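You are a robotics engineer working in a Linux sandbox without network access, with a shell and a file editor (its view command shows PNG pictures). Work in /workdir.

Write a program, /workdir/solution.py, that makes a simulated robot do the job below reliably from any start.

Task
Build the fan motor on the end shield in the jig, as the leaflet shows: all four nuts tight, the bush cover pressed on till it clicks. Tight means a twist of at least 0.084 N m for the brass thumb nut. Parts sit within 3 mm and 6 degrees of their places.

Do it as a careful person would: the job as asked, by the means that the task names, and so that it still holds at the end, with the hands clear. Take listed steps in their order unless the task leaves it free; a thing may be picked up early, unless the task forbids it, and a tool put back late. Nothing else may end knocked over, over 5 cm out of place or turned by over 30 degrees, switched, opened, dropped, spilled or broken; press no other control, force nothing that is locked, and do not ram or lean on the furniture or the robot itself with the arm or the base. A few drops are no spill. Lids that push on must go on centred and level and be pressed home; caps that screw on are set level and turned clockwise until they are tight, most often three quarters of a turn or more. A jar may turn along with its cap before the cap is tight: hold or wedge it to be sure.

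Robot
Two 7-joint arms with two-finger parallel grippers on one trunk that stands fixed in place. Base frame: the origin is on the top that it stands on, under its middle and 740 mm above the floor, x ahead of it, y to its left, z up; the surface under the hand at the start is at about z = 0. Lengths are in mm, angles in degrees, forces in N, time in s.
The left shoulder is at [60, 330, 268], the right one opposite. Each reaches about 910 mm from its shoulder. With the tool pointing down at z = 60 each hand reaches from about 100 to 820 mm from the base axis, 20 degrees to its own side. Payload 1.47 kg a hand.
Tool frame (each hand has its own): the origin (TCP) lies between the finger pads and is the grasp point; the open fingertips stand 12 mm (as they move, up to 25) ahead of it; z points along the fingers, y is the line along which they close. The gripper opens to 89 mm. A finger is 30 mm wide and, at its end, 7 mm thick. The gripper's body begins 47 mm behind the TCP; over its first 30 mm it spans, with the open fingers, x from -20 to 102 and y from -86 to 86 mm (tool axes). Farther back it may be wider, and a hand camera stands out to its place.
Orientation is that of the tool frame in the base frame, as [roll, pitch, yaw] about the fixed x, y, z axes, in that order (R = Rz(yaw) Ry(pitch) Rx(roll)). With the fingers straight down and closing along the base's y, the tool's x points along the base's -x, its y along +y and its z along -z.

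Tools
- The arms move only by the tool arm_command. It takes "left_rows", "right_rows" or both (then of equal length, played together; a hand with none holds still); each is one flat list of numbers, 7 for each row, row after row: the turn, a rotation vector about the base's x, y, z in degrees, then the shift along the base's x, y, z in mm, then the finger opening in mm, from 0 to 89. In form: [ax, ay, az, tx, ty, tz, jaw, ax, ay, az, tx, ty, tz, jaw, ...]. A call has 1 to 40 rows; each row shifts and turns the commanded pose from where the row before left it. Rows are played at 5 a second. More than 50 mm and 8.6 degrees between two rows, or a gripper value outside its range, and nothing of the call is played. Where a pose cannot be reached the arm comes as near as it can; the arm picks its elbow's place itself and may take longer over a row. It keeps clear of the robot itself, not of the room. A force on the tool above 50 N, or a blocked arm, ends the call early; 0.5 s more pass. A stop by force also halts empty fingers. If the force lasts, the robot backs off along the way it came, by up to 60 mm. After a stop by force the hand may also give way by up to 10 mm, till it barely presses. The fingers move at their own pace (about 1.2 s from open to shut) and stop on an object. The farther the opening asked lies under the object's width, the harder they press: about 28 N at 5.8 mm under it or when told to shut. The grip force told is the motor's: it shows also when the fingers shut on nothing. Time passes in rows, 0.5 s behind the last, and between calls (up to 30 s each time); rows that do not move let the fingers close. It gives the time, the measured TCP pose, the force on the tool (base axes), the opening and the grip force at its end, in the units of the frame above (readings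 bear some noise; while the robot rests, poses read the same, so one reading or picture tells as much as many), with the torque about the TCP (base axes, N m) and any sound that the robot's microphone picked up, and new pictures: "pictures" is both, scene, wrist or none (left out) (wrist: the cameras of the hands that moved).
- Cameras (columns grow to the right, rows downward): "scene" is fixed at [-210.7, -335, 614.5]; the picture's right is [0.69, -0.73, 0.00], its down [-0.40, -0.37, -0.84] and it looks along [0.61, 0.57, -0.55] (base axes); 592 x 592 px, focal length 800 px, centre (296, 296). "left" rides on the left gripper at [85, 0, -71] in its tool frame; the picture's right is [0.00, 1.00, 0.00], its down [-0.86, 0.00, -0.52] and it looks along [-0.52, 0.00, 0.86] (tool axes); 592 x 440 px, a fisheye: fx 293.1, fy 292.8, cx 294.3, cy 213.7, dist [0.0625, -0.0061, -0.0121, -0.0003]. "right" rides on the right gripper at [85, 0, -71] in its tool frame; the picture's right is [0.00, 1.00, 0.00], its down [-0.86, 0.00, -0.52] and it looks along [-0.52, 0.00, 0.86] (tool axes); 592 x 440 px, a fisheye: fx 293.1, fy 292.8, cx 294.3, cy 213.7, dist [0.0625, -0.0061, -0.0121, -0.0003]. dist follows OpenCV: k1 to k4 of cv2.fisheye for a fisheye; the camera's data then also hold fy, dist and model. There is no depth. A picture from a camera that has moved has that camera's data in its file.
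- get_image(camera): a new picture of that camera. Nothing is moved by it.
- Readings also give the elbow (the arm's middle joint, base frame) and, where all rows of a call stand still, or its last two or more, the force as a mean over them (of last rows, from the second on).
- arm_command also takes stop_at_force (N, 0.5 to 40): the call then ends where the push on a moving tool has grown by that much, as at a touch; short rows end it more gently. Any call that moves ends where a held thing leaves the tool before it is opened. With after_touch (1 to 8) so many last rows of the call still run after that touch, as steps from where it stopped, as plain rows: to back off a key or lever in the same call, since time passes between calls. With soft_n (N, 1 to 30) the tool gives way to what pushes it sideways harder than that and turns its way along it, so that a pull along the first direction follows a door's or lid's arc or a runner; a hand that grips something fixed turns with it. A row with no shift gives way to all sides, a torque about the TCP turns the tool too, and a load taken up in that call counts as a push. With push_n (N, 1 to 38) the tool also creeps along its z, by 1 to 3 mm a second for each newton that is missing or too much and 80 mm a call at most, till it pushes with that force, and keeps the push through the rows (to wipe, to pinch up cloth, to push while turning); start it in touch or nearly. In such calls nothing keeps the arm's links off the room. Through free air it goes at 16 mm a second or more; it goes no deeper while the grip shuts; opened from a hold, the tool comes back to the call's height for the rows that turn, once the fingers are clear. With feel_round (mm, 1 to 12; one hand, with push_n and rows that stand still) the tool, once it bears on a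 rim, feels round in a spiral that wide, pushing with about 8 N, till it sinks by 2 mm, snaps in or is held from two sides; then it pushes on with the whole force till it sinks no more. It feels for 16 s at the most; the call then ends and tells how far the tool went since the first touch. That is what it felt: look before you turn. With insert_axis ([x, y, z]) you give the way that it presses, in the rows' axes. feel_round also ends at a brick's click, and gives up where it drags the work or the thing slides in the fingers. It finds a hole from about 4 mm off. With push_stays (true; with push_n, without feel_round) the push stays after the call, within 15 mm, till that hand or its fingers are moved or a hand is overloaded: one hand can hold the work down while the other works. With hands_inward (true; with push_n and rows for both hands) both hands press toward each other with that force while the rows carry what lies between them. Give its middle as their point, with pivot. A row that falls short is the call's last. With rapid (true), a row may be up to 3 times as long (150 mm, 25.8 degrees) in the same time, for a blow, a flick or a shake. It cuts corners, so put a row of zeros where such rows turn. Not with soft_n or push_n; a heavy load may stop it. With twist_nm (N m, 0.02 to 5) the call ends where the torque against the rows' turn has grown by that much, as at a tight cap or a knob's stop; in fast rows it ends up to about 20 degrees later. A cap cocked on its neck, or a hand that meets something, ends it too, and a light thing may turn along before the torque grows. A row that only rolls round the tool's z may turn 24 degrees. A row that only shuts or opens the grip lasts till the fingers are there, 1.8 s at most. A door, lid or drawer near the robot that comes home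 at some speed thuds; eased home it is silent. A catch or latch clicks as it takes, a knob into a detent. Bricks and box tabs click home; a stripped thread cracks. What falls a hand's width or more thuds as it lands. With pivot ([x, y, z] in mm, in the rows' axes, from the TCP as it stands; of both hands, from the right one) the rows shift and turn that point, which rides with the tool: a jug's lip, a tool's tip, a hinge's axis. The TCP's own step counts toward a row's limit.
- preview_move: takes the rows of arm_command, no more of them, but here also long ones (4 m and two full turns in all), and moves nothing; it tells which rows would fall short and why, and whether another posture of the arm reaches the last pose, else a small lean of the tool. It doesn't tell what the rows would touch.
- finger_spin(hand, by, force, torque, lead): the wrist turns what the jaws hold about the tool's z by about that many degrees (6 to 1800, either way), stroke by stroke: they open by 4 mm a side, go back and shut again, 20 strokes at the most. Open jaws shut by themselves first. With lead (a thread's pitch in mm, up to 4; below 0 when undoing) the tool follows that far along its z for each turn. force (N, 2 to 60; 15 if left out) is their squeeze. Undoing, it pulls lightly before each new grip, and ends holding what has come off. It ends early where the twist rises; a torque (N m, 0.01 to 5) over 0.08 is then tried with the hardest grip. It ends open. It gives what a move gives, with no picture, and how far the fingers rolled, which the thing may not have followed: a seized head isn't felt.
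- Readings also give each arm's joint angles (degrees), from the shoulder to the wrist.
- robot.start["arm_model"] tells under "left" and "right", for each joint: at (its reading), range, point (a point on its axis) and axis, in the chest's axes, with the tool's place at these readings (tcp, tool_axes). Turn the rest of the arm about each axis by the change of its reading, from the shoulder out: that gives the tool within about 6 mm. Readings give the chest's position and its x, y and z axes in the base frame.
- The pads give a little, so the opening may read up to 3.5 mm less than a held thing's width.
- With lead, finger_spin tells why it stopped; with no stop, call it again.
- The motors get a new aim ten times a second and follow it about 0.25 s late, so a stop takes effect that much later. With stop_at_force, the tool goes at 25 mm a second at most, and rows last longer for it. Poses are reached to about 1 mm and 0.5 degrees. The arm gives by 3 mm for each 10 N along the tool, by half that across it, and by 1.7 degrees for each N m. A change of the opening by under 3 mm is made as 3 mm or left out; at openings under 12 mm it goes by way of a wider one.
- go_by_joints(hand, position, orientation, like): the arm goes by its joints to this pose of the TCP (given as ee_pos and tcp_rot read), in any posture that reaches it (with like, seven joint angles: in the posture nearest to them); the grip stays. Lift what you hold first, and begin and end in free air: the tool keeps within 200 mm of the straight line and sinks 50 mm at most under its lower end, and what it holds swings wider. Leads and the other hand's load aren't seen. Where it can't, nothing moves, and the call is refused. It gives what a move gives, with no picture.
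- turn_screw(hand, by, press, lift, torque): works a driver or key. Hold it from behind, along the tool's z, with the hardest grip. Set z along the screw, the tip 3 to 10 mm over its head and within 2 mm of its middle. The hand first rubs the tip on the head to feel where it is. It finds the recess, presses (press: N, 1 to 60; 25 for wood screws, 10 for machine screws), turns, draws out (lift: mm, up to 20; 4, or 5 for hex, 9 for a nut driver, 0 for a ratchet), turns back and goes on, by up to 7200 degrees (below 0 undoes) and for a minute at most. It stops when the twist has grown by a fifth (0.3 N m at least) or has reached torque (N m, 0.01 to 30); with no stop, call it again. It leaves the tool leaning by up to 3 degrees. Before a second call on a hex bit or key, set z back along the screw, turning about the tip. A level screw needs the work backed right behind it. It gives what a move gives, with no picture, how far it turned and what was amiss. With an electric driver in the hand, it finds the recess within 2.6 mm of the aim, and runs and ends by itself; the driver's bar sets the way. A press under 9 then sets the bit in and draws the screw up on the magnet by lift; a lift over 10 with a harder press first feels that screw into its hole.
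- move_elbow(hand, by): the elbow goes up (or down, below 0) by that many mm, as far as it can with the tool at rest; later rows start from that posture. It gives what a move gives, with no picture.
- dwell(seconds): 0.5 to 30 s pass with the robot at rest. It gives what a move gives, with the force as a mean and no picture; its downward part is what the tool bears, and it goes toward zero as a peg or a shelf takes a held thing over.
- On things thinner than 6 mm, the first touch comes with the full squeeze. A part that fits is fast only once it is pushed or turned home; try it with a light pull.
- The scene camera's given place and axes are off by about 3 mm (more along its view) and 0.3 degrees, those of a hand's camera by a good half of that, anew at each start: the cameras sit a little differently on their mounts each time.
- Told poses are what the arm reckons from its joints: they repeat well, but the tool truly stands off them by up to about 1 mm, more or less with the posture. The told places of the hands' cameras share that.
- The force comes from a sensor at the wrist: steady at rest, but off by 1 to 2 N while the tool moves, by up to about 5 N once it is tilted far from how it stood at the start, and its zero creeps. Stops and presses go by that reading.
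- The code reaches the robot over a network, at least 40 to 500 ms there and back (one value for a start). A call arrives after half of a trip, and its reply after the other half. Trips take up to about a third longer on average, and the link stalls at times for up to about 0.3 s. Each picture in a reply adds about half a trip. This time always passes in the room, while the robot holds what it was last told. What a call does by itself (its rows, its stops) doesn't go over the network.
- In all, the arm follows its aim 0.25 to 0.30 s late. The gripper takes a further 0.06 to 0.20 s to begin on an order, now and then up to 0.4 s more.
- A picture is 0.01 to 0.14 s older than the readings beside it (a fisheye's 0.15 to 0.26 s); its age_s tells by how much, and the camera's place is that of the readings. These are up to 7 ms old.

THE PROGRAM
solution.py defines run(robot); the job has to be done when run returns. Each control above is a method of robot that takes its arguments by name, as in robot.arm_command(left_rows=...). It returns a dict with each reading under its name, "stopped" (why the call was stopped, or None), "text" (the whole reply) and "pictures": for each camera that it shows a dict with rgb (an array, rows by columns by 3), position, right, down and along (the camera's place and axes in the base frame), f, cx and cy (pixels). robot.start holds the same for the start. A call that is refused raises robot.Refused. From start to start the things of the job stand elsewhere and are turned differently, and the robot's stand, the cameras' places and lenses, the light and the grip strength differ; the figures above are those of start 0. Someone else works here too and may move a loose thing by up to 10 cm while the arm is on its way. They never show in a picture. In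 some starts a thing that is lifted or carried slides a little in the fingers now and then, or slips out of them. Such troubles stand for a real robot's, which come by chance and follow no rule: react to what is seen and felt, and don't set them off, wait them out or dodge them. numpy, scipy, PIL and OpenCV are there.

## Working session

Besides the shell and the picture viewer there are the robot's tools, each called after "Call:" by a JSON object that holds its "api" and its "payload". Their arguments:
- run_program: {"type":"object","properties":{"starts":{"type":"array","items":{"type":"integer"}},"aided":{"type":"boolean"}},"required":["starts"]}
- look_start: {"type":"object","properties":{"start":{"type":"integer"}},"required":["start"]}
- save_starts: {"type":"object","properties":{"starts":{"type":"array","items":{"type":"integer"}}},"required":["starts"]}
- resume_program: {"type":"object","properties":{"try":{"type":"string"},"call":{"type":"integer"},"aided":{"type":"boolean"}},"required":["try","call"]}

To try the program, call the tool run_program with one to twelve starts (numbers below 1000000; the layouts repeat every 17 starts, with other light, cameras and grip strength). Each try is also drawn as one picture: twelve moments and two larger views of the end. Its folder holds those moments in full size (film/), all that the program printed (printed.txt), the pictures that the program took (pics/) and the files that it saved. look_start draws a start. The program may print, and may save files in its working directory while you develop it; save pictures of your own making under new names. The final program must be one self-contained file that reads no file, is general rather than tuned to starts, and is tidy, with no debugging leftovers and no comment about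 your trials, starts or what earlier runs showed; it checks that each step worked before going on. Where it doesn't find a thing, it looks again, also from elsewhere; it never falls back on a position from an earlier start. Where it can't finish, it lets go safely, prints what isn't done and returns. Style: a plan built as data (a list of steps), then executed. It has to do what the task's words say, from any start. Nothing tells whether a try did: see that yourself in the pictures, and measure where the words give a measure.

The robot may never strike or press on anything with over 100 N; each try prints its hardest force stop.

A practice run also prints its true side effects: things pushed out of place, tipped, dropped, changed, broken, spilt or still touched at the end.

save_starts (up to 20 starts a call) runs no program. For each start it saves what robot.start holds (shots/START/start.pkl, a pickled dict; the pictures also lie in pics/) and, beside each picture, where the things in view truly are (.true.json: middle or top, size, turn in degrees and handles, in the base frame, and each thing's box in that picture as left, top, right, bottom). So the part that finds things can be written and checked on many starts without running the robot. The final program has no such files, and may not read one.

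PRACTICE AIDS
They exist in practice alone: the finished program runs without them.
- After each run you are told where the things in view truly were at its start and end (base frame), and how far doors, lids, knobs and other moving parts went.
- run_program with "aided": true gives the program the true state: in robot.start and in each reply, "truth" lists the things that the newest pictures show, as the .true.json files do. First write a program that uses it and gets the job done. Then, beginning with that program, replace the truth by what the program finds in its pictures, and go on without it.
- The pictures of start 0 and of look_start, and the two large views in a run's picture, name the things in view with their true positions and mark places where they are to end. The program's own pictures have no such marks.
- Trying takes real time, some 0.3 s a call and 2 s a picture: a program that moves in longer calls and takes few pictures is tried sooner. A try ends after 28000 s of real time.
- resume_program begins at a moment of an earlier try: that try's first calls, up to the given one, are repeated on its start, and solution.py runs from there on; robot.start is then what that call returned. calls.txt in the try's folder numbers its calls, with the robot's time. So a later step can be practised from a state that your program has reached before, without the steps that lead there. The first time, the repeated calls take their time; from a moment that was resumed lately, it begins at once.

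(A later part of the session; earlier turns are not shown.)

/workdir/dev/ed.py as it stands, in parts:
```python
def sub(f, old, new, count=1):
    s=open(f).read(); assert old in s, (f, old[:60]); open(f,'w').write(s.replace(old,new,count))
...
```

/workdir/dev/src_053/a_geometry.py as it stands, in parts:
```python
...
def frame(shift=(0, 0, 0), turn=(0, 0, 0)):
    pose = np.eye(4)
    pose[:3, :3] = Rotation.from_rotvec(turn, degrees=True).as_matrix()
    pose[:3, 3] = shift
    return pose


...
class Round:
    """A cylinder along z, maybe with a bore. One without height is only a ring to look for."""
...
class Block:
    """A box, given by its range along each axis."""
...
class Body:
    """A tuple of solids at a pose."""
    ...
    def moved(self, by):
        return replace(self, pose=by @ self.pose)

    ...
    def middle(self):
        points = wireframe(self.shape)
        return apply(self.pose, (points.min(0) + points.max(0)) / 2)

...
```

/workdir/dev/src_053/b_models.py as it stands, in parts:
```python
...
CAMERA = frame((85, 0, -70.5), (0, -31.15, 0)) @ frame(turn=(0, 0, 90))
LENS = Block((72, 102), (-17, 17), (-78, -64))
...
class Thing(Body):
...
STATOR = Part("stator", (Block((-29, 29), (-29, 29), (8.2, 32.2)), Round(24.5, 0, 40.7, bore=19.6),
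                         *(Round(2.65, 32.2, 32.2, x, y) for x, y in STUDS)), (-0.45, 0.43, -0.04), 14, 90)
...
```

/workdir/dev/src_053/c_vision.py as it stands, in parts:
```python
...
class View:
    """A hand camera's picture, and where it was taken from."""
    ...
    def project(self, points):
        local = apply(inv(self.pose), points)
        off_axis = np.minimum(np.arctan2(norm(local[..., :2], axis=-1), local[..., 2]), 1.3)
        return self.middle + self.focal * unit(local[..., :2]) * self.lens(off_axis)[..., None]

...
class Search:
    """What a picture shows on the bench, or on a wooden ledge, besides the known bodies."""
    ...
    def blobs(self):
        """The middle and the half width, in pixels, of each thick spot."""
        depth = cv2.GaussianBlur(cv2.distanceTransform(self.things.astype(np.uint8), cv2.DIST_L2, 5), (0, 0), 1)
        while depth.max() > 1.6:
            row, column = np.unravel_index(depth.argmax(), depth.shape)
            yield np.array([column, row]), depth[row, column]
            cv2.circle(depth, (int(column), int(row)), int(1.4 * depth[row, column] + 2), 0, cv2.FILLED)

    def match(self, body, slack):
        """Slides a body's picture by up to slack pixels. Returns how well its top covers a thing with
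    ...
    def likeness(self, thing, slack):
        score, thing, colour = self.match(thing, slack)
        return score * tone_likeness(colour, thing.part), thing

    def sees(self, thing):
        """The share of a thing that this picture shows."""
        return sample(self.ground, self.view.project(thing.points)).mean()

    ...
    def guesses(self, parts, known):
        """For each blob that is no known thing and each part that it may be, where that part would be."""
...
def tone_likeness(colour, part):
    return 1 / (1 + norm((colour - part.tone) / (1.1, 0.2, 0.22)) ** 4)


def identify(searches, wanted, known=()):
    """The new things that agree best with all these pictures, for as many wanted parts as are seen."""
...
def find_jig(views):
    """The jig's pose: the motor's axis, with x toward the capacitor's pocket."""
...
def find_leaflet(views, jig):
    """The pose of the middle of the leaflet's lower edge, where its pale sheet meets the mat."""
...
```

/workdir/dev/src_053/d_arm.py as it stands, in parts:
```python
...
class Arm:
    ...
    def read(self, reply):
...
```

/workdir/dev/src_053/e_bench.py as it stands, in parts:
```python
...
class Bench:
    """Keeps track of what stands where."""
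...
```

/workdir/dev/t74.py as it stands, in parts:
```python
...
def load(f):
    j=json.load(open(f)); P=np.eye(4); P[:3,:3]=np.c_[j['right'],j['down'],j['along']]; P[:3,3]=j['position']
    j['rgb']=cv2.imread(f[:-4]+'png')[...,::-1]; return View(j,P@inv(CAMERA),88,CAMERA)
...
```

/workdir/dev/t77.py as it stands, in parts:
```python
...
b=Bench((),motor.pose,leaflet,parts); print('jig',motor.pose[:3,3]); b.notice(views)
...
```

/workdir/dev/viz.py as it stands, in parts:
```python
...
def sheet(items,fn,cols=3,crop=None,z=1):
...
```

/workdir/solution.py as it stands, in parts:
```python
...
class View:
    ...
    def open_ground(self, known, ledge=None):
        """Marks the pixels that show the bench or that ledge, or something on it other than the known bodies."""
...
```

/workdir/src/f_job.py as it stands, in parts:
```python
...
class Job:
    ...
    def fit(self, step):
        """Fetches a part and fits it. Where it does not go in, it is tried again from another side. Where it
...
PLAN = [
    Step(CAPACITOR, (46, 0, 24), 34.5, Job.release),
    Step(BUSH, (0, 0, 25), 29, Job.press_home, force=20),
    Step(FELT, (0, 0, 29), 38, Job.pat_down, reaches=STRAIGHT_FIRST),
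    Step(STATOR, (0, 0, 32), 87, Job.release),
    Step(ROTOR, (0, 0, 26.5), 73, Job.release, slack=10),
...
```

View /tmp/c751.png

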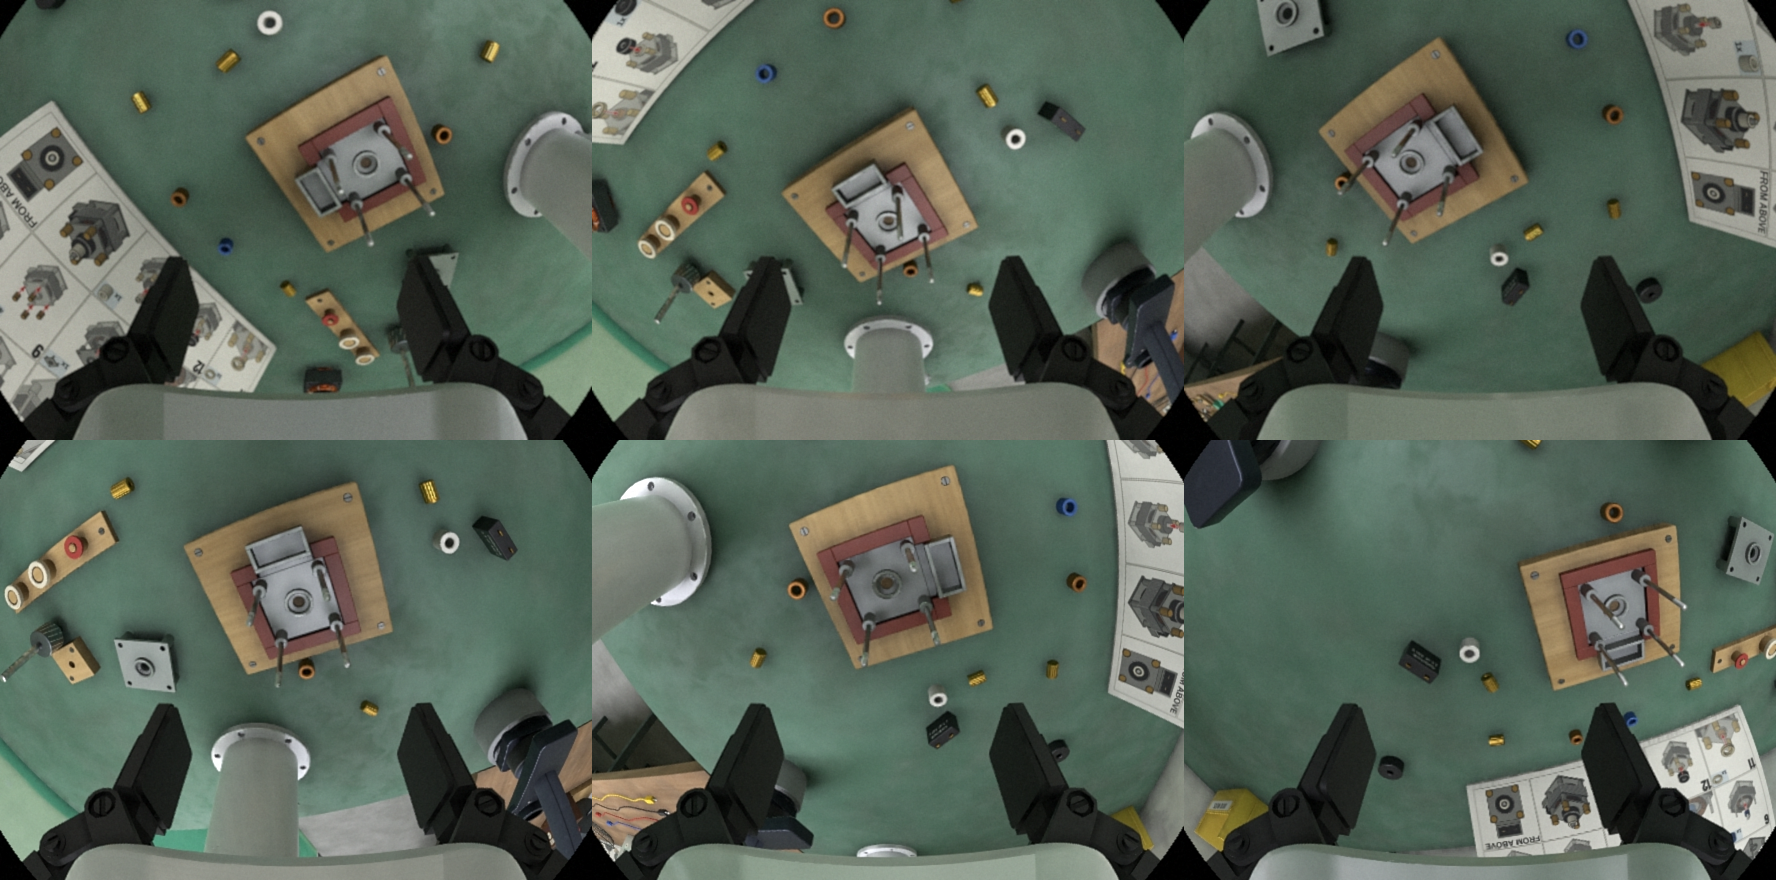

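```bash
cd /workdir && sed -n 1,92p src/c_vision.py && sed -n 141,330p src/c_vision.py
```

```text
# ---------------------------------------------------------------- pictures

TRIALS = np.random.default_rng(0).normal(size=(3000, 6)) * np.linspace(0, 1.3, 3000)[:, None] ** 0.5


def sample(image, pixels, blend=cv2.INTER_LINEAR):
    pixels = np.atleast_2d(pixels).astype(np.float32)
    grid = pixels.reshape(len(pixels), -1, 2)
    values = cv2.remap(image, grid, None, blend, borderMode=cv2.BORDER_REPLICATE)
    return values.reshape(pixels.shape[:-1] + image.shape[2:])


def tone(rgb):
    """Brightness, redness and blueness, all as logarithms."""
    logs = np.log(np.maximum(rgb, 0) + 6)
    return np.stack([logs.mean(-1), logs[..., 0] - logs[..., 1], logs[..., 2] - logs[..., 1]], -1)


def differs(contrast):
    bright, red, blue = np.moveaxis(contrast, -1, 0)
    return (np.hypot(red, blue) > 0.125) | (bright < -0.85) | (bright > 0.55)


def filled(mask, outline=np.array):
    """A mask with the outlines of its patches filled in."""
    mask = cv2.morphologyEx(mask.astype(np.uint8), cv2.MORPH_CLOSE, np.ones((2, 2)))
    for patch in cv2.findContours(mask, cv2.RETR_EXTERNAL, cv2.CHAIN_APPROX_NONE)[0]:
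        cv2.drawContours(mask, [outline(patch)], -1, 1, cv2.FILLED)
    return mask


class View:
    """A hand camera's picture, and where it was taken from."""

    def __init__(self, picture, tool, width, mount):
        self.rgb = cv2.GaussianBlur(picture["rgb"].astype(np.float32), (0, 0), 0.7)
        self.focal = np.array([picture["f"], picture["fy"]])
        self.middle = np.array([picture["cx"], picture["cy"]])
        self.lens = np.polynomial.Polynomial([0, 1, *np.c_[np.zeros(4), picture["dist"]].ravel()])
        self.tool, self.width = tool, width
        self.pose = tool @ mount
        self.eye = self.pose[:3, 3]
        self.hand = Body(tuple(solid for solid in hand_shape(round(width)) if solid is not LENS), tool)
        self.slopes = [cv2.Sobel(self.rgb, -1, *order, scale=1 / 8) for order in ((1, 0), (0, 1))]

    def project(self, points):
        local = apply(inv(self.pose), points)
        off_axis = np.minimum(np.arctan2(norm(local[..., :2], axis=-1), local[..., 2]), 1.3)
        return self.middle + self.focal * unit(local[..., :2]) * self.lens(off_axis)[..., None]

    def locate(self, pixels, height):
        """Where the rays of these pixels come down to that height."""
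        flat = (pixels - self.middle) / self.focal
        angles = np.linspace(0, 1.3, 200)
        off_axis = np.interp(norm(flat, axis=-1, keepdims=True), self.lens(angles), angles)
        ray = np.concatenate([unit(flat) * np.sin(off_axis), np.cos(off_axis)], -1) @ self.pose[:3, :3].T
        return self.eye + ray * (height - self.eye[2]) / np.minimum(ray[..., 2:], -0.05)

    def shows(self, points, blockers=(), margin=1.5):
        pixels = self.project(points)
        shown = (pixels > 3).all(-1) & (pixels < np.array(self.rgb.shape[1::-1]) - 4).all(-1)
        shown &= norm((pixels - self.middle) / self.focal, axis=-1) < 1.12
        for blocker in blockers:
            shown[shown] = ~blocker.hides(points[shown], self.eye, margin)
        return shown

    @cached_property
    def ground(self):
        """The point of the bench behind every other pixel."""
        rows, columns = np.mgrid[:self.rgb.shape[0]:2, :self.rgb.shape[1]:2]
        return self.locate(np.dstack([columns, rows]) + 0.5, 0)

    def open_ground(self, known, ledge=None):
        """Marks the pixels that show the bench or that ledge, or something on it other than the known bodies."""
        points, near = self.ground, norm(self.ground - self.eye, axis=-1) < 750
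        if ledge:
            points = points + (self.eye - points) * (ledge.bounds[1][2] + 3.2) / self.eye[2]
            near &= ledge.distance(points) < 3.3
        shown = self.shows(points, [self.hand, *known], 3) & near
        return cv2.resize(shown.astype(np.float32), self.rgb.shape[1::-1], interpolation=cv2.INTER_NEAREST)

    def mat_tone(self, ground):
        away = norm(self.ground - self.tool[:3, 3] * (1, 1, 0), axis=-1) + 1e4 * (ground[::2, ::2] == 0)
        return np.median(tone(self.rgb[::2, ::2][away <= max(250, np.percentile(away, 1))]), axis=0)

    def edges_near(self, pixels, normals, reach):
        """How strong an edge runs across each normal, in half pixels from -reach to reach."""
        spots = pixels[:, None] + np.arange(-reach, reach + 0.1, 0.5)[:, None] * normals[:, None]
        across, down = (sample(slope, spots, cv2.INTER_CUBIC) for slope in self.slopes)
        x, y = normals.T[..., None, None]
        return np.maximum(norm(across * x + down * y, axis=-1) - 0.5 * norm(down * x - across * y, axis=-1), 0)

        peaks = here * (here >= before) * (here > after)
        best = np.arange(len(pixels)), np.argmax(peaks * np.exp(-(offsets / reach) ** 2), axis=1)
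        between = 0.25 * (before - after)[best] / np.minimum((before + after - 2 * here)[best], -1e-6)
        return offsets[best[1]] + np.clip(between, -0.25, 0.25), peaks[best] ** 2 / (peaks[best] ** 2 + 9)


class Search:
    """What a picture shows on the bench, or on a wooden ledge, besides the known bodies."""

    def __init__(self, view, known, ledge=None):
        self.view = view
        self.ground, self.floor = view.open_ground(known), 0
        self.mat = view.mat_tone(self.ground)
        tones = tone(cv2.GaussianBlur(view.rgb, (0, 0), 0.6))
        self.things = filled(differs(tones - self.mat) * self.ground) * self.ground
        if ledge:
            self.ground, self.floor = view.open_ground(known, ledge), ledge.bounds[1][2]
            wood = np.median(tones[self.ground > 0], axis=0) if self.ground.any() else self.mat
            other = differs(tones - self.mat) * differs(tones - wood) * self.ground
            self.things = filled(cv2.morphologyEx(other, cv2.MORPH_OPEN, np.ones((3, 3))), cv2.convexHull) * self.ground

    def blobs(self):
        """The middle and the half width, in pixels, of each thick spot."""
        depth = cv2.GaussianBlur(cv2.distanceTransform(self.things.astype(np.uint8), cv2.DIST_L2, 5), (0, 0), 1)
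        while depth.max() > 1.6:
            row, column = np.unravel_index(depth.argmax(), depth.shape)
            yield np.array([column, row]), depth[row, column]
            cv2.circle(depth, (int(column), int(row)), int(1.4 * depth[row, column] + 2), 0, cv2.FILLED)

    def match(self, body, slack):
        """Slides a body's picture by up to slack pixels. Returns how well its top covers a thing with
        nothing round it, the body at that place, and the tone that it covers. Sides are left out, as
        they mirror the mat."""
        solids = [apply(body.pose, wireframe((solid,))) for solid in body.shape]
        pixels = self.view.project(np.vstack(solids))
        corner = np.floor(pixels.min(0)).astype(int) - 6
        size = np.ceil(pixels.max(0)).astype(int) + 7 - corner
        top, whole = np.zeros((2, *size[::-1]), np.float32)
        for points in solids:
            pixels = np.rint(self.view.project(points) - corner).astype(np.int32)
            high = points[:, 2] >= points[:, 2].max() - min(0.55 * np.ptp(points[:, 2]), 9)
            cv2.fillConvexPoly(top, cv2.convexHull(pixels[high]), 1)
            cv2.fillConvexPoly(whole, cv2.convexHull(pixels), 1)
        halo = cv2.dilate(whole, np.ones((9, 9))) - cv2.dilate(whole, np.ones((3, 3)))

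        def cut(image, start, extent):
            return cv2.warpAffine(image, np.c_[np.eye(2), -start], tuple(map(int, extent)), flags=cv2.INTER_NEAREST)

        (covered, spilt), (seen, seen_round) = (
            [cv2.matchTemplate(cut(image, corner - slack, size + 2 * slack), mask, cv2.TM_CCORR) / mask.sum()
             for mask in (top, halo)] for image in (self.things, self.ground))
        scores = covered / np.maximum(seen, 0.3) ** 0.7 - spilt / np.maximum(seen_round, 0.3)
        shift = np.array(np.unravel_index(scores.argmax(), scores.shape)[::-1]) - slack
        weight = top * cut(self.things, corner + shift, size) + 1e-6
        colour = np.tensordot(weight, cut(self.view.rgb, corner + shift, size), 2) / weight.sum()
        middle = body.middle
        place = self.view.locate(self.view.project(middle) + shift, middle[2])
        return scores.max(), body.moved(frame(place - middle)), tone(colour) - self.mat

    def likeness(self, thing, slack):
        score, thing, colour = self.match(thing, slack)
        return score * tone_likeness(colour, thing.part), thing

    def sees(self, thing):
        """The share of a thing that this picture shows."""
        return sample(self.ground, self.view.project(thing.points)).mean()

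    def misses(self, thing):
        """Whether the picture shows that a thing is gone from its place."""
        if self.sees(thing) < 0.85:
            return False
        score, _, colour = self.match(thing, 6)
        return score < 0.15 or tone_likeness(colour, thing.part) < 0.07

    def guesses(self, parts, known):
        """For each blob that is no known thing and each part that it may be, where that part would be."""
        view = self.view
        for pixel, half_width in self.blobs():
            if any(thing.hides(view.locate(pixel, 0), view.eye, 3) for thing in known):
                continue
            patch = cv2.getRectSubPix(view.rgb, (int(1.5 * half_width) + 1,) * 2, pixel.astype(float))
            colour = tone(patch.mean((0, 1))) - self.mat
            size = half_width * norm(view.locate(pixel, self.floor + 15) - view.eye) / view.focal[0]
            for part in parts:
                expected = np.sort(np.ptp(wireframe(part.shape[:1]), axis=0)[:2])[0] / 2
                if not 0.45 < size / expected < 2.2 or tone_likeness(colour, part) < 0.1:
                    continue
                for ways in part.resting(self.floor):
                    tries = [self.likeness(self.placed(thing, pixel), 2 + int(half_width / 2)) for thing in ways]
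                    chosen = []
                    for score, thing in sorted(tries, key=itemgetter(0), reverse=True):
                        if score > 0.25 and all(turn_between(thing.pose, other) > 25 for other in chosen):
                            chosen.append(thing.pose)
                            yield view.fit(thing, (2.5, 2.5, 0, 0, 0, 5), [view.hand])
                        if len(chosen) == (5 if part is ROTOR else 1):
                            break

    def placed(self, body, pixel):
        """The body with the top of its first solid at that pixel."""
        points = apply(body.pose, wireframe(body.shape[:1]))
        top = np.append(points[:, :2].mean(0), points[:, 2].max())
        return body.moved(frame(self.view.locate(pixel, top[2]) - top))


def tone_likeness(colour, part):
    return 1 / (1 + norm((colour - part.tone) / (1.1, 0.2, 0.22)) ** 4)


def identify(searches, wanted, known=()):
    """The new things that agree best with all these pictures, for as many wanted parts as are seen."""
    ranked = []
    for search in searches:
        for thing, share in search.guesses(dict.fromkeys(wanted), known):
            witnesses = [other for other in searches if other is search or other.sees(thing) > 0.85]
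            score = np.average([other.likeness(thing, 3)[0] for other in witnesses],
                               weights=[norm(other.view.eye - thing.middle) ** -2 for other in witnesses])
            usual = thing.floor or thing.part is ROTOR or thing.upright != (thing.part is NUT)
            nearness = 1 - norm(search.view.eye - thing.middle) / 3000
            ranked.append((score * (0.25 + share) * nearness * (1 if usual else 0.8), thing))
    wanted, found = list(wanted), []
    for score, thing in sorted(ranked, key=itemgetter(0), reverse=True):
        clear = all(min(other.distance(thing.middle), thing.distance(other.middle)) > 3 for other in (*known, *found))
        if score > 0.3 and thing.part in wanted and clear:
            wanted.remove(thing.part)
            found.append(thing)
    return found


def find_jig(views):
    """The jig's pose: the motor's axis, with x toward the capacitor's pocket."""
    fits = [(0, None)]
    for view in views:
        search = Search(view, [Body(ROBOT, np.eye(4))])
        for pixel, half_width in search.blobs():
            if not 40 < half_width * norm(view.locate(pixel, 20) - view.eye) / view.focal[0] < 90:
                continue
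            jigs = [Body(JIG[:1], frame(turn=(0, 0, yaw))) for yaw in range(0, 90, 6)]
            score, jig, _ = max((search.match(search.placed(jig, pixel), 15) for jig in jigs), key=itemgetter(0))
            for yaw in range(0, 360, 90) if score > 0.5 else ():
                pose = jig.pose @ frame((10, 0, 0), (0, 0, yaw)) @ frame((-10, 0, 0))
                body, share = view.fit(Body(JIG + REAR_SHIELD, pose), (5, 5, 0, 0, 0, 3), [view.hand])
                fits.append((share * search.sees(body), body.pose))
    share, pose = max(fits, key=itemgetter(0))
    return pose if share > 0.4 else None


def find_leaflet(views, jig):
    """The pose of the middle of the leaflet's lower edge, where its pale sheet meets the mat."""
    sheet = [(0.5 * z, y, z) for z in (3, 8) for y in range(-203, 204, 29)]
    sheet += [(0.5 * z, y, z) for z in (5, 15, 25) for y in (-205, 205)]
    mat = [(-4, y, 0) for y in range(-203, 204, 29)] + [(x, y, 0) for x in (0, 5, 10) for y in (-218, 218)]
    maps = []
    for view in views:
        search = Search(view, [Body(ROBOT, np.eye(4)), Body(JIG + RACK + WALLS, jig)])
        bright, red, _ = np.moveaxis(tone(view.rgb) - search.mat, -1, 0)
        pale = np.clip(np.minimum(bright / 0.4, red / 0.15), 0, 1) * 2 - 1
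        maps.append(np.dstack([pale * search.ground, search.ground]).astype(np.float32))
    pose, score = jig, 0
    for grid in ((range(120, 290, 5), range(-200, 201, 40), range(-14, 15, 2)),
                 (range(-6, 7, 2), range(-80, 81, 4), range(-2, 3))):
        poses = [pose @ frame((x, y, 0), (0, 0, yaw)) for x, y, yaw in product(*grid)]
        points = np.array([apply(option, sheet + mat) for option in poses])
        votes = sum(sample(image, view.project(points)) for view, image in zip(views, maps))
        scores = (votes[..., 0] / (votes[..., 1] + 0.3) * np.repeat([1, -1], [len(sheet), len(mat)])).mean(1)
        pose, score = poses[scores.argmax()], scores.max()
    return pose if score > 0.4 else None


def find_tip(view, jig, sway, blockers):
    """The shift from the motor's axis to the shaft's tip, which may lean that far aside."""
    blockers = [*blockers, Body((Round(4, 0, 108),), jig)]
    shifts = [(x, y, 0) for x, y in product(1.2 * np.arange(-3, 4), repeat=2) if np.hypot(x, y) < sway]
    fits = [view.fit(Body(SHAFT_TIP, frame(shift) @ jig), (0.8, 0.8, 0, 0, 0, 0), blockers) for shift in shifts]
    tip, _ = max(fits, key=lambda fit: fit[1] - 0.01 * apart(fit[0].pose, jig))
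    return frame((tip.pose - jig)[:3, 3])


def examine(view, thing, expected):
    """Tries each way in which a thing may rest about there on a close picture, and favours the expected one.
    Returns the thing as it is seen, and how well."""
    def refined(guess, favour):
        for spread in (3, 1):
            guess, share = view.fit(guess, (spread, spread, 0, 0, 0, 2 * spread), [view.hand])
        return guess, favour * share * ((2 + shading(view, guess)) / 3 if thing.part is NUT and share else 1)

    pixel = view.project(thing.middle)
    others = [thing, *(way.moved(frame(view.locate(pixel, way.middle[2]) - way.middle))
                       for ways in thing.part.resting(thing.floor) for way in ways)]
    tries = [refined(expected, 1.1), *(refined(other, 1) for other in others if not expected.on_post)]
    seen, score = max(tries, key=itemgetter(1))
```

```bash
cd /workdir && cat > dev/t78.py <<'E'
__name__='x'; exec(open('/workdir/dev/t74.py').read())
import types,sys
def shot(n):
    f=glob.glob(d+'%03d_*.json'%n)[0]; v=load(f); j=json.load(open(f)); j['rgb']=np.ascontiguousarray(cv2.imread(f[:-4]+'png')[...,::-1]); return j,v.tool,88
first=[View(*shot(n),CAMERA) for n in (8,10,13,15)]; jig=find_jig(first); leaflet=find_leaflet(first,jig)
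parts=[s.part for s in PLAN]; b=Bench((),jig,leaflet,parts); print('rough',jig[:3,3],'true',TR.jig(3))
for ns in ((38,43,48),(67,73,77)):
    mount=CAMERA; J=b.motor
    for n in ns: print(n,shot(n)[1][:3,3].round(1),shot(n)[1][:3,2].round(3),{k:v for k,v in shot(n)[0].items() if k in('f','fy','cx','cy','dist')})
    for spread in (4,3,1.5):
        E,S=[0.05*np.eye(5)],[np.zeros(5)]
        for view in (View(*shot(n),mount) for n in ns):
            seen,share=view.fit(J,(spread,)*3+(0,0,1),[view.hand]); print('  ',(seen.pose-J.pose)[:3,3].round(1),round(share,2))
            E.append(share**2*np.c_[view.tool[:3,:3],np.eye(3,2)]); S.append(share**2*(seen.pose-J.pose)[:3,3])
        e=np.linalg.lstsq(np.vstack(E),np.concatenate(S),rcond=None)[0]; mount,J=frame(-e[:3])@mount,J.moved(frame((*e[3:],0))); print(spread,e.round(2))
E
timeout 200 python3 dev/t78.py
```

```text
rough [248.08 214.42   0.  ] true [250. 214.   0.]
38 [298.2 183.6 174.6] [-0. -0. -1.] {'f': 293.1, 'cx': 294.3, 'cy': 213.7, 'fy': 292.8, 'dist': [0.0625, -0.0061, -0.0121, -0.0003]}
43 [298.7 183.8 174.5] [ 0. -0. -1.] {'f': 293.1, 'cx': 294.3, 'cy': 213.7, 'fy': 292.8, 'dist': [0.0625, -0.0061, -0.0121, -0.0003]}
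48 [298.4 183.9 174.3] [ 0.  0. -1.] {'f': 293.1, 'cx': 294.3, 'cy': 213.7, 'fy': 292.8, 'dist': [0.0625, -0.0061, -0.0121, -0.0003]}
   [ 0.6  1.3 -5.4] 0.8
   [-0.4 -1.  -5.7] 0.74
   [ 2.2 -2.  -5.2] 0.71
4 [-1.03  1.52  5.4   1.36 -0.33]
   [-0. -0.  0.] 0.81
   [-0.1  0.1 -0.3] 0.74
   [ 0.1 -0.   0.2] 0.71
3 [-0.01  0.01  0.02  0.01  0.  ]
   [-0.  -0.1  0. ] 0.81
   [-0.1  0.1 -0.2] 0.74
   [ 0.1 -0.   0.2] 0.71
1.5 [-0. -0.  0. -0. -0.]
67 [249.9 218.1 175.7] [-0.  0. -1.] {'f': 293.1, 'cx': 294.3, 'cy': 213.7, 'fy': 292.8, 'dist': [0.0625, -0.0061, -0.0121, -0.0003]}
73 [243.8 198.9 175. ] [-0.  0. -1.] {'f': 293.1, 'cx': 294.3, 'cy': 213.7, 'fy': 292.8, 'dist': [0.0625, -0.0061, -0.0121, -0.0003]}
77 [210.3 104.4 175.1] [ 0. -0. -1.] {'f': 293.1, 'cx': 294.3, 'cy': 213.7, 'fy': 292.8, 'dist': [0.0625, -0.0061, -0.0121, -0.0003]}
   [1.  0.4 1.9] 0.76
   [ 1.1 -0.   1.4] 0.79
   [ 1.1 -0.8  0.5] 0.78
4 [-0.14 -0.41 -1.23  1.23 -0.14]
   [-0.2  0.1  0.7] 0.76
   [0.3 0.1 0.1] 0.79
   [-0.1 -0.2 -0.7] 0.79
3 [-0. -0. -0.  0.  0.]
   [-0.2  0.1  0.7] 0.76
   [0.3 0.1 0.1] 0.79
   [-0.1 -0.2 -0.7] 0.79
1.5 [ 0. -0. -0. -0. -0.]
```

```bash
cd /workdir && cat > dev/t79.py <<'E'
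__name__='x'; exec(open('/workdir/dev/t74.py').read())
def shot(n):
    f=glob.glob(d+'%03d_*.json'%n)[0]; v=load(f); j=json.load(open(f)); j['rgb']=np.ascontiguousarray(cv2.imread(f[:-4]+'png')[...,::-1]); return j,v.tool,88
first=[View(*shot(n),CAMERA) for n in (8,10,13,15)]; jig=find_jig(first); leaflet=find_leaflet(first,jig)
parts=[s.part for s in PLAN]; jig[:2,3]=(249.4,214.2); b=Bench((),jig,leaflet,parts)
true=Thing(STATOR.shape,frame((462,530,0),(0,0,55)),STATOR); ims=[]
for name,m in (('nom',CAMERA),('cal',frame((1.03,-1.52,-5.4))@CAMERA)):
  for n in (10,31,252,258,271,284):
    v=View(*shot(n),m); s=Search(v,[*b.room,b.motor,*b.rings]); u=v.project(true.middle)
    sc,_,col=s.match(true,6)
    bl=[(p.tolist(),round(float(h),1)) for p,h in s.blobs() if norm(p-u)<35]
    g=[(t,sh) for t,sh in s.guesses([STATOR],[]) if norm(t.middle-true.middle)<60]
    print(name,n,'sees %.2f match %.2f like %.2f'%(s.sees(true),sc,tone_likeness(col,STATOR)),bl,[(t.middle.round(),bool(t.upright),round(sh,2),round(s.likeness(t,3)[0],2)) for t,sh in g],[t.part.name for t in identify([s],[STATOR]) ],flush=True)
    o=np.clip(v.rgb,0,255).astype(np.uint8); o[...,2][s.ground==0]=200; o[...,0][s.things>0]=255
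    ims.append((name+str(n),cv2.getRectSubPix(o,(140,140),tuple(map(float,u)))))
sheet(ims,'/tmp/a.png',6,z=2)
E
timeout 200 python3 dev/t79.py; echo; timeout 200 python3 dev/t77.py
```

```text
nom 10 sees 1.00 match 0.95 like 1.00 [([95, 183], 19.7)] [(array([460., 524.,  20.]), True, np.float64(0.6), np.float64(0.94)), (array([450., 505.,  29.]), False, np.float64(0.29), np.float64(0.76))] ['stator']
nom 31 sees 1.00 match 0.98 like 1.00 [([352, 92], 23.7)] [(array([461., 529.,  20.]), True, np.float64(0.56), np.float64(0.98)), (array([455., 532.,  29.]), False, np.float64(0.35), np.float64(0.68))] ['stator']
nom 252 sees 1.00 match 0.94 like 1.00 [([237, 69], 25.3)] [(array([461., 528.,  20.]), True, np.float64(0.52), np.float64(0.94)), (array([456., 520.,  29.]), False, np.float64(0.47), np.float64(0.65))] ['stator']
nom 258 sees 1.00 match 0.96 like 1.00 [([398, 169], 23.6)] [(array([461., 530.,  20.]), True, np.float64(0.46), np.float64(0.96)), (array([456., 534.,  29.]), False, np.float64(0.29), np.float64(0.76))] ['stator']
nom 271 sees 1.00 match 0.96 like 1.00 [([240, 50], 26.1)] [(array([459., 529.,  20.]), True, np.float64(0.48), np.float64(0.96)), (array([454., 519.,  29.]), False, np.float64(0.38), np.float64(0.63))] ['stator']
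nom 284 sees 1.00 match 0.94 like 1.00 [([463, 119], 23.2)] [(array([461., 531.,  20.]), True, np.float64(0.54), np.float64(0.94)), (array([453., 532.,  29.]), False, np.float64(0.3), np.float64(0.82))] ['stator']
cal 10 sees 0.00 match 0.00 like 0.15 [] [] []
cal 31 sees 0.00 match 0.00 like 0.30 [] [] []
cal 252 sees 0.00 match 0.00 like 0.01 [] [] []
cal 258 sees 0.00 match 0.00 like 0.18 [] [] []
cal 271 sees 0.00 match 0.00 like 0.58 [] [] []
cal 284 sees 0.00 match 0.00 like 0.41 [] [] []

l [ 1.04 -1.52 -5.42]
r [0.14 0.42 1.23]
jig [248.81 214.47   0.  ]
[('collar', [258.0, 79.0, 8.0], True), ('bush', [417.0, 160.0, 6.0], True), ('bush', [174.0, 231.0, 6.0], True), ('spacer', [416.0, 231.0, 6.0], True), ('nut', [302.0, 85.0, 6.0], False), ('nut', [386.0, 68.0, 6.0], False), ('nut', [100.0, 182.0, 6.0], False), ('nut', [392.0, 319.0, 6.0], False), ('cover', [396.0, -83.0, 8.0], True), ('capacitor', [252.0, 33.0, 16.0], True), ('front shield', [236.0, 378.0, 12.0], True), ('rotor', [308.0, 476.0, 49.0], True)] missing ['stator']
221 [367.3 435.3  80.4]
225 [369.4 433.6  80.6]
252 [] ['stator']
258 [] ['stator']
271 [] ['stator']
```

View /tmp/a.png

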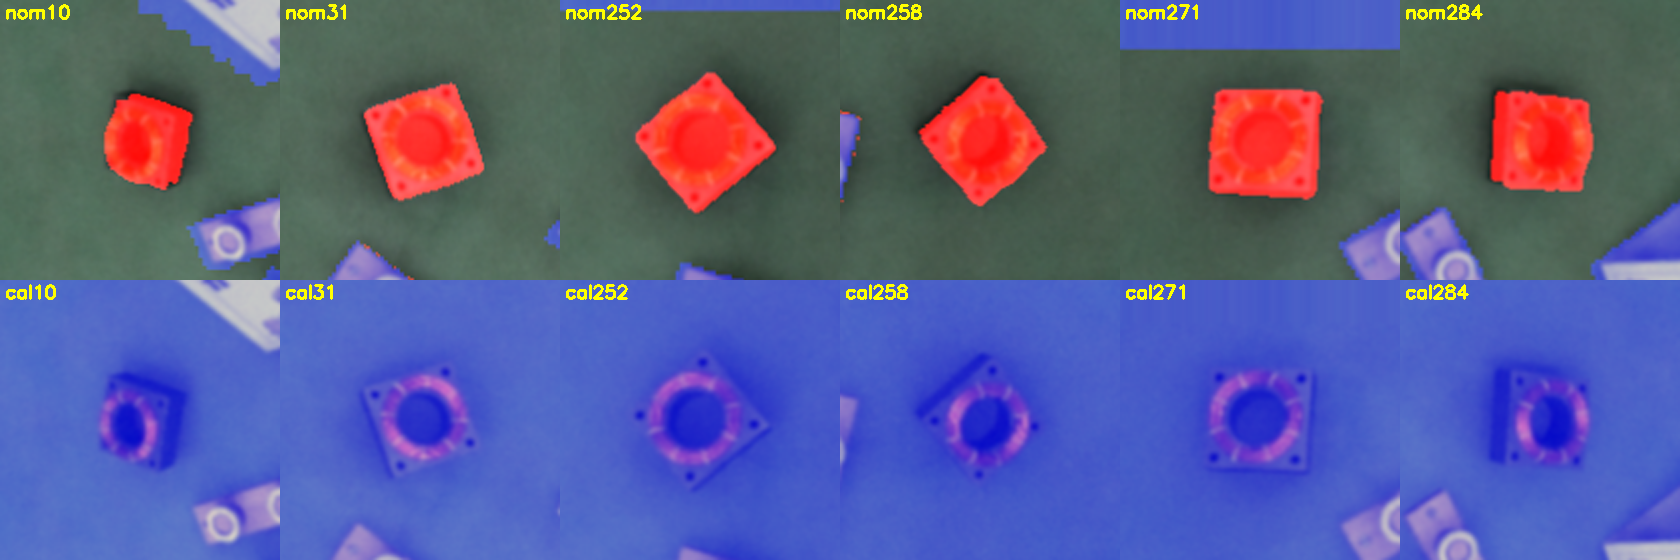

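```bash
cd /workdir && grep -n "def hand_shape" -B8 -A16 src/b_models.py && grep -n "def hides" -A22 src/a_geometry.py && grep -n "class Box" -A22 src/a_geometry.py; grep -n "\.hand\b" src/*.py
```

```text
11-
12-
13-def reach_of_tips(width):
14-    """How far the fingertips stand ahead of the TCP."""
15-    return np.sqrt(55 ** 2 - (width / 2 - 9) ** 2) - 30.04
16-
17-
18-@lru_cache(maxsize=None)
19:def hand_shape(width):
20-    half, tip = width / 2, reach_of_tips(width)
21-    knuckle = max(60, half + 42)
22-    finger = [((-15, 15), (half, half + 7), (tip - 40, tip)),
23-              ((-9, 9), (half, half + 13), (tip - 55, tip - 9)),
24-              ((-11, 11), (half, half + 26), (tip - 62, tip - 34)),
25-              ((-11, 11), (half, knuckle), (-80, tip - 50))]
26-    return (*(Block(x, side, z) for x, y, z in finger for side in (y, (-y[1], -y[0]))),
27-            Block((-21, 21), (-52, 52), (-80, -47)), Block((-38, 38), (-52, 52), (-165, -80)),
28-            Block((-55, -30), (-18, 18), (-123, -80)), Block((38, 112), (-17, 17), (-125, -78)),
29-            Round(50, -290, -165), LENS)
30-
31-
32-ROBOT = (*(solid for y in (-330, 330) for solid in (Round(64, 0, 16, 60, y), Round(50, 0, 200, 60, y),
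33-                                                    Round(62, 200, 340, 60, y),
34-                                                    Block((-30, 20), (y - 22, y + 22), (20, 75)))),
35-         Round(48, 0, 85), Block((-110, 73), (-27, 27), (85, 110)),
217:    def hides(self, points, eye, grow=-0.15):
218-        back = inv(self.pose)
219-        start = apply(back, points)
220-        way = apply(back, eye) - start
221-        way[abs(way) < 1e-6] = 1e-6
222-        hidden = np.zeros(start.shape[:-1], bool)
223-        for solid in self.shape:
224-            enter, leave = solid.crossing(start, way, grow)
225-            hidden |= (enter < leave) & (leave > 0) & (enter < 1)
226-        return hidden
src/c_vision.py:43:        self.hand = Body(tuple(solid for solid in hand_shape(round(width)) if solid is not LENS), tool)
src/c_vision.py:79:        shown = self.shows(points, [self.hand, *known], 3) & near
src/c_vision.py:234:                            yield view.fit(thing, (2.5, 2.5, 0, 0, 0, 5), [view.hand])
src/c_vision.py:281:                body, share = view.fit(Body(JIG + REAR_SHIELD, pose), (5, 5, 0, 0, 0, 3), [view.hand])
src/c_vision.py:323:            guess, share = view.fit(guess, (spread, spread, 0, 0, 0, 2 * spread), [view.hand])
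src/c_vision.py:343:    return view.fit(Body(TOP_ENDS[thing.part], thing.pose), (0.5, 0.5, 0, 0, 0, 1), [view.hand, bulk])[1]
src/c_vision.py:349:    hole, mouth = (view.fit(Body((Round(radius, 0, 0),), top), (0.5, 0.5, 0, 0, 0, 0), [view.hand])[1]
src/c_vision.py:367:    nut, _ = view.fit(nut, (0.7, 0.7, 0, 0, 0, 2), [view.hand])
src/c_vision.py:376:    bush, _ = view.fit(bush, (0.7, 0.3, 2.5, 0, 0, 0), [view.hand], view.tool)
src/d_arm.py:292:                seen, share = view.fit(jig, (spread, spread, spread, 0, 0, 1), [view.hand])
src/f_job.py:31:        motor, _ = nearest.fit(self.bench.motor, (3, 3, 0, 0, 0, 1), [nearest.hand])
src/f_job.py:201:        seen, _ = view.fit(arm.load, (0.3, 0.3, 3, 0, 0, 0), [view.hand], arm.pose)
src/f_job.py:284:        blockers = [view.hand, arm.load]
```

```bash
cd /workdir && grep -n "LENS" src/*.py && sed -n 1,12p src/b_models.py && cat dev/build.sh && cat dev/ed.py && head -20 dev/T.py
```

```text
src/b_models.py:6:LENS = Block((72, 102), (-17, 17), (-78, -64))
src/b_models.py:29:            Round(50, -290, -165), LENS)
src/c_vision.py:43:        self.hand = Body(tuple(solid for solid in hand_shape(round(width)) if solid is not LENS), tool)


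# ---------------------------------------------------------------- the hand, the bench and the parts

CAMERA = frame((85, 0, -70.5), (0, -31.15, 0)) @ frame(turn=(0, 0, 90))
LENS = Block((72, 102), (-17, 17), (-78, -64))
WRIST_POINT = (0, 0, -247)
SHOULDER = (0, 0, 268)      # from an arm's base
UPPER_ARM, FOREARM, CRANK = 297.7, 351.2, 76
STUDS = ((-23, -23), (-23, 23), (23, 23), (23, -23))


#!/bin/bash
# build.sh [final | flags...]
cd /workdir; python3 - "$@" <<'PY'
import sys,glob
s='\n\n\n'.join(open(f).read().strip('\n') for f in sorted(glob.glob('src/*.py')))+'\n'
if sys.argv[1:]!=['final']:
    s+='\nAIDED_CHECK=NUT_TRUTH=False\n'+open('dev/wrap.py').read()
    for a in sys.argv[1:]: s+=(open(a).read() if a.endswith('.py') else a)+'\n'
compile(s,'solution.py','exec'); open('solution.py','w').write(s); print(len(s.split('\n')),'lines')
PY
def sub(f, old, new, count=1):
    s=open(f).read(); assert old in s, (f, old[:60]); open(f,'w').write(s.replace(old,new,count))
def between(f, a, b, new):
    s=open(f).read(); i=s.index(a); j=s.index(b,i+1); open(f,'w').write(s[:i]+new+s[j:])
A,B,C,D,E,F=[f'/workdir/src/{n}.py' for n in 'a_geometry b_models c_vision d_arm e_bench f_job'.split()]
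import sys,pickle,glob,os,time; sys.path.insert(0,'/workdir/dev')
for f in sorted(glob.glob('/workdir/src/*.py')): exec(compile(open(f).read(),f,'exec'))
from viz import sheet
import truth as TR
np.set_printoptions(precision=2,suppress=True,linewidth=200)
NAMES={'bronze bush':BUSH,'wound stator':STATOR,'cage rotor':ROTOR,'blue spacer':SPACER,'front end shield':FRONT_SHIELD,'white shaft collar':COLLAR,'box capacitor':CAPACITOR,'brass thumb nut':NUT,'black bush cover':COVER,'felt oil ring':FELT,'red fibre washer':WASHER}
def true_pose(t):
    p=NAMES[t['name']]; h=t['size'][2]
    if t['tilt']>45: return frame(t['centre'],(0,0,t['yaw']+((90 if t['centre'][:2]==[404,268] else -90) if p is ROTOR else 0)))@frame(turn=(0,-90,0))@frame((0,0,-h/2))
    return frame((*t['centre'][:2],t['foot_top_z'][0]),(0,0,t['yaw']+(90 if p is CAPACITOR else 0)))
def sets():
    for d in sorted(glob.glob('/workdir/runs/01[03]_start*')): yield int(d.split('start')[1]),pickle.load(open(d+'/P.pkl','rb'))
def mk(c,mount=None): return View(c,c['tool'],c['w'],CAMERA if mount is None else mount)
def overlay(v,bodies,size=300,pad=10,col=((0,255,255),(255,0,255)),blockers=()):
    uv=[v.project(p[v.shows(p,blockers)]) for p in (b.outline(v.eye)[0] for b in bodies)]; a=np.vstack(uv)
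    if not len(a): return np.zeros((size,size,3),np.uint8)
    lo,hi=a.min(0)-pad,a.max(0)+pad; c=(lo+hi)/2; h=max(hi-lo)/2; k=size/(2*h); A=np.array([[k,0,-k*(c[0]-h)],[0,k,-k*(c[1]-h)]])
    im=cv2.warpAffine(v.rgb,A,(size,size),flags=cv2.INTER_CUBIC); im=(255*(np.clip(im,0,255)/255.)**.7).astype(np.uint8)
    for i,u in enumerate(uv):
        for p in u: cv2.circle(im,tuple(np.round((A@[*p,1])*16).astype(int)),10,col[i%len(col)],-1,cv2.LINE_AA,4)
```

```bash
cd /workdir && python3 - <<'E'
exec(open('/workdir/dev/ed.py').read())
sub(B,"LENS = Block((72, 102), (-17, 17), (-78, -64))\n","CAMERA_HOUSING = (Block((38, 112), (-17, 17), (-125, -78)), Block((72, 102), (-17, 17), (-78, -64)))\n")
sub(B,'''def hand_shape(width):
    half,''','''def gripper_shape(width):
    half,''')
sub(B,'''            Block((-55, -30), (-18, 18), (-123, -80)), Block((38, 112), (-17, 17), (-125, -78)),
            Round(50, -290, -165), LENS)
''','''            Block((-55, -30), (-18, 18), (-123, -80)), Round(50, -290, -165))


def hand_shape(width):
    return gripper_shape(width) + CAMERA_HOUSING
''')
sub(C,"Body(tuple(solid for solid in hand_shape(round(width)) if solid is not LENS), tool)","Body(gripper_shape(round(width)), tool)")
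E
grep -n "hand_shape\|gripper_shape" src/*.py; grep -n "lru_cache" -A2 src/*.py | head -60; grep -n "^class \(Block\|Round\|Body\)" -B1 -A6 src/a_geometry.py
```

```text
src/b_models.py:19:def gripper_shape(width):
src/b_models.py:31:def hand_shape(width):
src/b_models.py:32:    return gripper_shape(width) + CAMERA_HOUSING
src/c_vision.py:43:        self.hand = Body(gripper_shape(round(width)), tool)
src/e_bench.py:85:        movers = [Body(hand_shape(round(opening)), pose)]
src/e_bench.py:144:            hand = Body(hand_shape(round(hold.width + step.slack)), raised(release, step.drop + 2))
src/e_bench.py:168:                release = raised(release, max(0, 1.5 - Body(hand_shape(18), release).bounds[0][2]))
src/f_job.py:255:                    if Body(hand_shape(round(hold.width + slack)), raised(grasp, 2)).clears(self.bench.motor, 1)]
src/a_geometry.py:8:from functools import cached_property, lru_cache
src/a_geometry.py-9-from itertools import islice, pairwise, product
src/a_geometry.py-10-from operator import itemgetter
--
src/a_geometry.py:168:@lru_cache(maxsize=None)
src/a_geometry.py-169-def wireframe(shape):
src/a_geometry.py-170-    return np.vstack([edge[::2] for solid in shape for edge in solid.edges(np.array([1e4, 0, 0]))])
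--
src/b_models.py:18:@lru_cache(maxsize=None)
src/b_models.py-19-def gripper_shape(width):
src/b_models.py-20-    half, tip = width / 2, reach_of_tips(width)
--
src/b_models.py:68:    @lru_cache(maxsize=None)
src/b_models.py-69-    def resting(self, floor=0):
src/b_models.py-70-        """For each side that it may rest on, the ways in which it may be turned."""
98-@dataclass(frozen=True)
99:class Round:
100-    """A cylinder along z, maybe with a bore. One without height is only a ring to look for."""
101-    radius: float
102-    low: float
103-    high: float
104-    x: float = 0
105-    y: float = 0
--
143-@dataclass(frozen=True)
144:class Block:
145-    """A box, given by its range along each axis."""
146-    x: tuple
147-    y: tuple
148-    z: tuple
149-
150-    def shifted(self, *by):
--
173-@dataclass(frozen=True, eq=False)
174:class Body:
175-    """A tuple of solids at a pose."""
176-    shape: tuple
177-    pose: np.ndarray
178-
179-    def moved(self, by):
180-        return replace(self, pose=by @ self.pose)
```

```bash
cd /workdir && dev/build.sh final && diff dev/solution_053.py solution.py; cat > dev/t80.py <<'E'
import importlib.util,json,glob,cv2,numpy as np,sys
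def mod(n,p):
    s=importlib.util.spec_from_file_location(n,p); m=importlib.util.module_from_spec(s); sys.modules[n]=m; s.loader.exec_module(m); return m
O,N=mod('o','/workdir/dev/solution_053.py'),mod('n','/workdir/solution.py')
print('same collision model',all(sorted(map(repr,O.hand_shape(w)))==sorted(map(repr,N.hand_shape(w))) for w in range(0,90)))
for f in ('252_left','043_left','221_left'):
    f='/workdir/runs/053_start751/pics/'+f; j=json.load(open(f+'.json')); j['rgb']=np.ascontiguousarray(cv2.imread(f+'.png')[...,::-1])
    P=np.eye(4); P[:3,:3]=np.c_[j['right'],j['down'],j['along']]; P[:3,3]=j['position']; tool=P@np.linalg.inv(O.CAMERA)
    out=[]
    for sh in ((0,0,0),(2,2,-4),(-3,1,3),(1,-1.5,-5.4),(5,0,-9),(-5,3,8)):
        a,b=(M.View(j,tool,88,M.frame(sh)@M.CAMERA).open_ground([]) for M in (O,N)); out.append('%s old %.2f new %.2f diff %d'%(sh,a.mean(),b.mean(),(a!=b).sum()))
    print(' | '.join(out))
E
python3 dev/t80.py & timeout 200 python3 dev/t77.py; wait
```

```text
1714 lines
232c232
< LENS = Block((72, 102), (-17, 17), (-78, -64))
---
> CAMERA_HOUSING = (Block((38, 112), (-17, 17), (-125, -78)), Block((72, 102), (-17, 17), (-78, -64)))
245c245
< def hand_shape(width):
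---
> def gripper_shape(width):
254,255c254,258
<             Block((-55, -30), (-18, 18), (-123, -80)), Block((38, 112), (-17, 17), (-125, -78)),
<             Round(50, -290, -165), LENS)
---
>             Block((-55, -30), (-18, 18), (-123, -80)), Round(50, -290, -165))
> 
> 
> def hand_shape(width):
>     return gripper_shape(width) + CAMERA_HOUSING
406c409
<         self.hand = Body(tuple(solid for solid in hand_shape(round(width)) if solid is not LENS), tool)
---
>         self.hand = Body(gripper_shape(round(width)), tool)
same collision model True
(0, 0, 0) old 0.72 new 0.72 diff 0 | (2, 2, -4) old 0.70 new 0.70 diff 0 | (-3, 1, 3) old 0.72 new 0.72 diff 0 | (1, -1.5, -5.4) old 0.00 new 0.69 diff 180112 | (5, 0, -9) old 0.00 new 0.69 diff 179268 | (-5, 3, 8) old 0.74 new 0.74 diff 0
(0, 0, 0) old 0.73 new 0.73 diff 0 | (2, 2, -4) old 0.72 new 0.72 diff 0 | (-3, 1, 3) old 0.74 new 0.74 diff 0 | (1, -1.5, -5.4) old 0.00 new 0.71 diff 184008 | (5, 0, -9) old 0.00 new 0.70 diff 183376 | (-5, 3, 8) old 0.76 new 0.76 diff 0
(0, 0, 0) old 0.74 new 0.74 diff 0 | (2, 2, -4) old 0.73 new 0.73 diff 0 | (-3, 1, 3) old 0.74 new 0.74 diff 0 | (1, -1.5, -5.4) old 0.00 new 0.72 diff 186296 | (5, 0, -9) old 0.00 new 0.72 diff 186520 | (-5, 3, 8) old 0.77 new 0.77 diff 0
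l [ 1.04 -1.52 -5.42]
r [0.14 0.42 1.23]
jig [248.81 214.47   0.  ]
[('collar', [258.0, 79.0, 8.0], True), ('spacer', [415.0, 230.0, 6.0], True), ('bush', [417.0, 159.0, 6.0], True), ('nut', [301.0, 85.0, 6.0], False), ('bush', [174.0, 231.0, 6.0], True), ('nut', [392.0, 319.0, 6.0], False), ('nut', [101.0, 183.0, 6.0], False), ('nut', [386.0, 68.0, 6.0], False), ('cover', [396.0, -83.0, 8.0], True), ('front shield', [236.0, 378.0, 12.0], True), ('capacitor', [252.0, 33.0, 16.0], True), ('stator', [461.0, 529.0, 20.0], True), ('rotor', [310.0, 473.0, 49.0], True)] missing []
221 [367.3 435.3  80.4]
225 [369.4 433.6  80.6]
252 [('stator', [461.0, 529.0, 20.0])] []
258 [('stator', [461.0, 529.0, 20.0])] []
271 [('stator', [461.0, 529.0, 20.0])] ['bush']
```

```bash
cd /workdir && cp solution.py dev/solution_054.py && cp -r src dev/src_054
```

```text
(no output)
```

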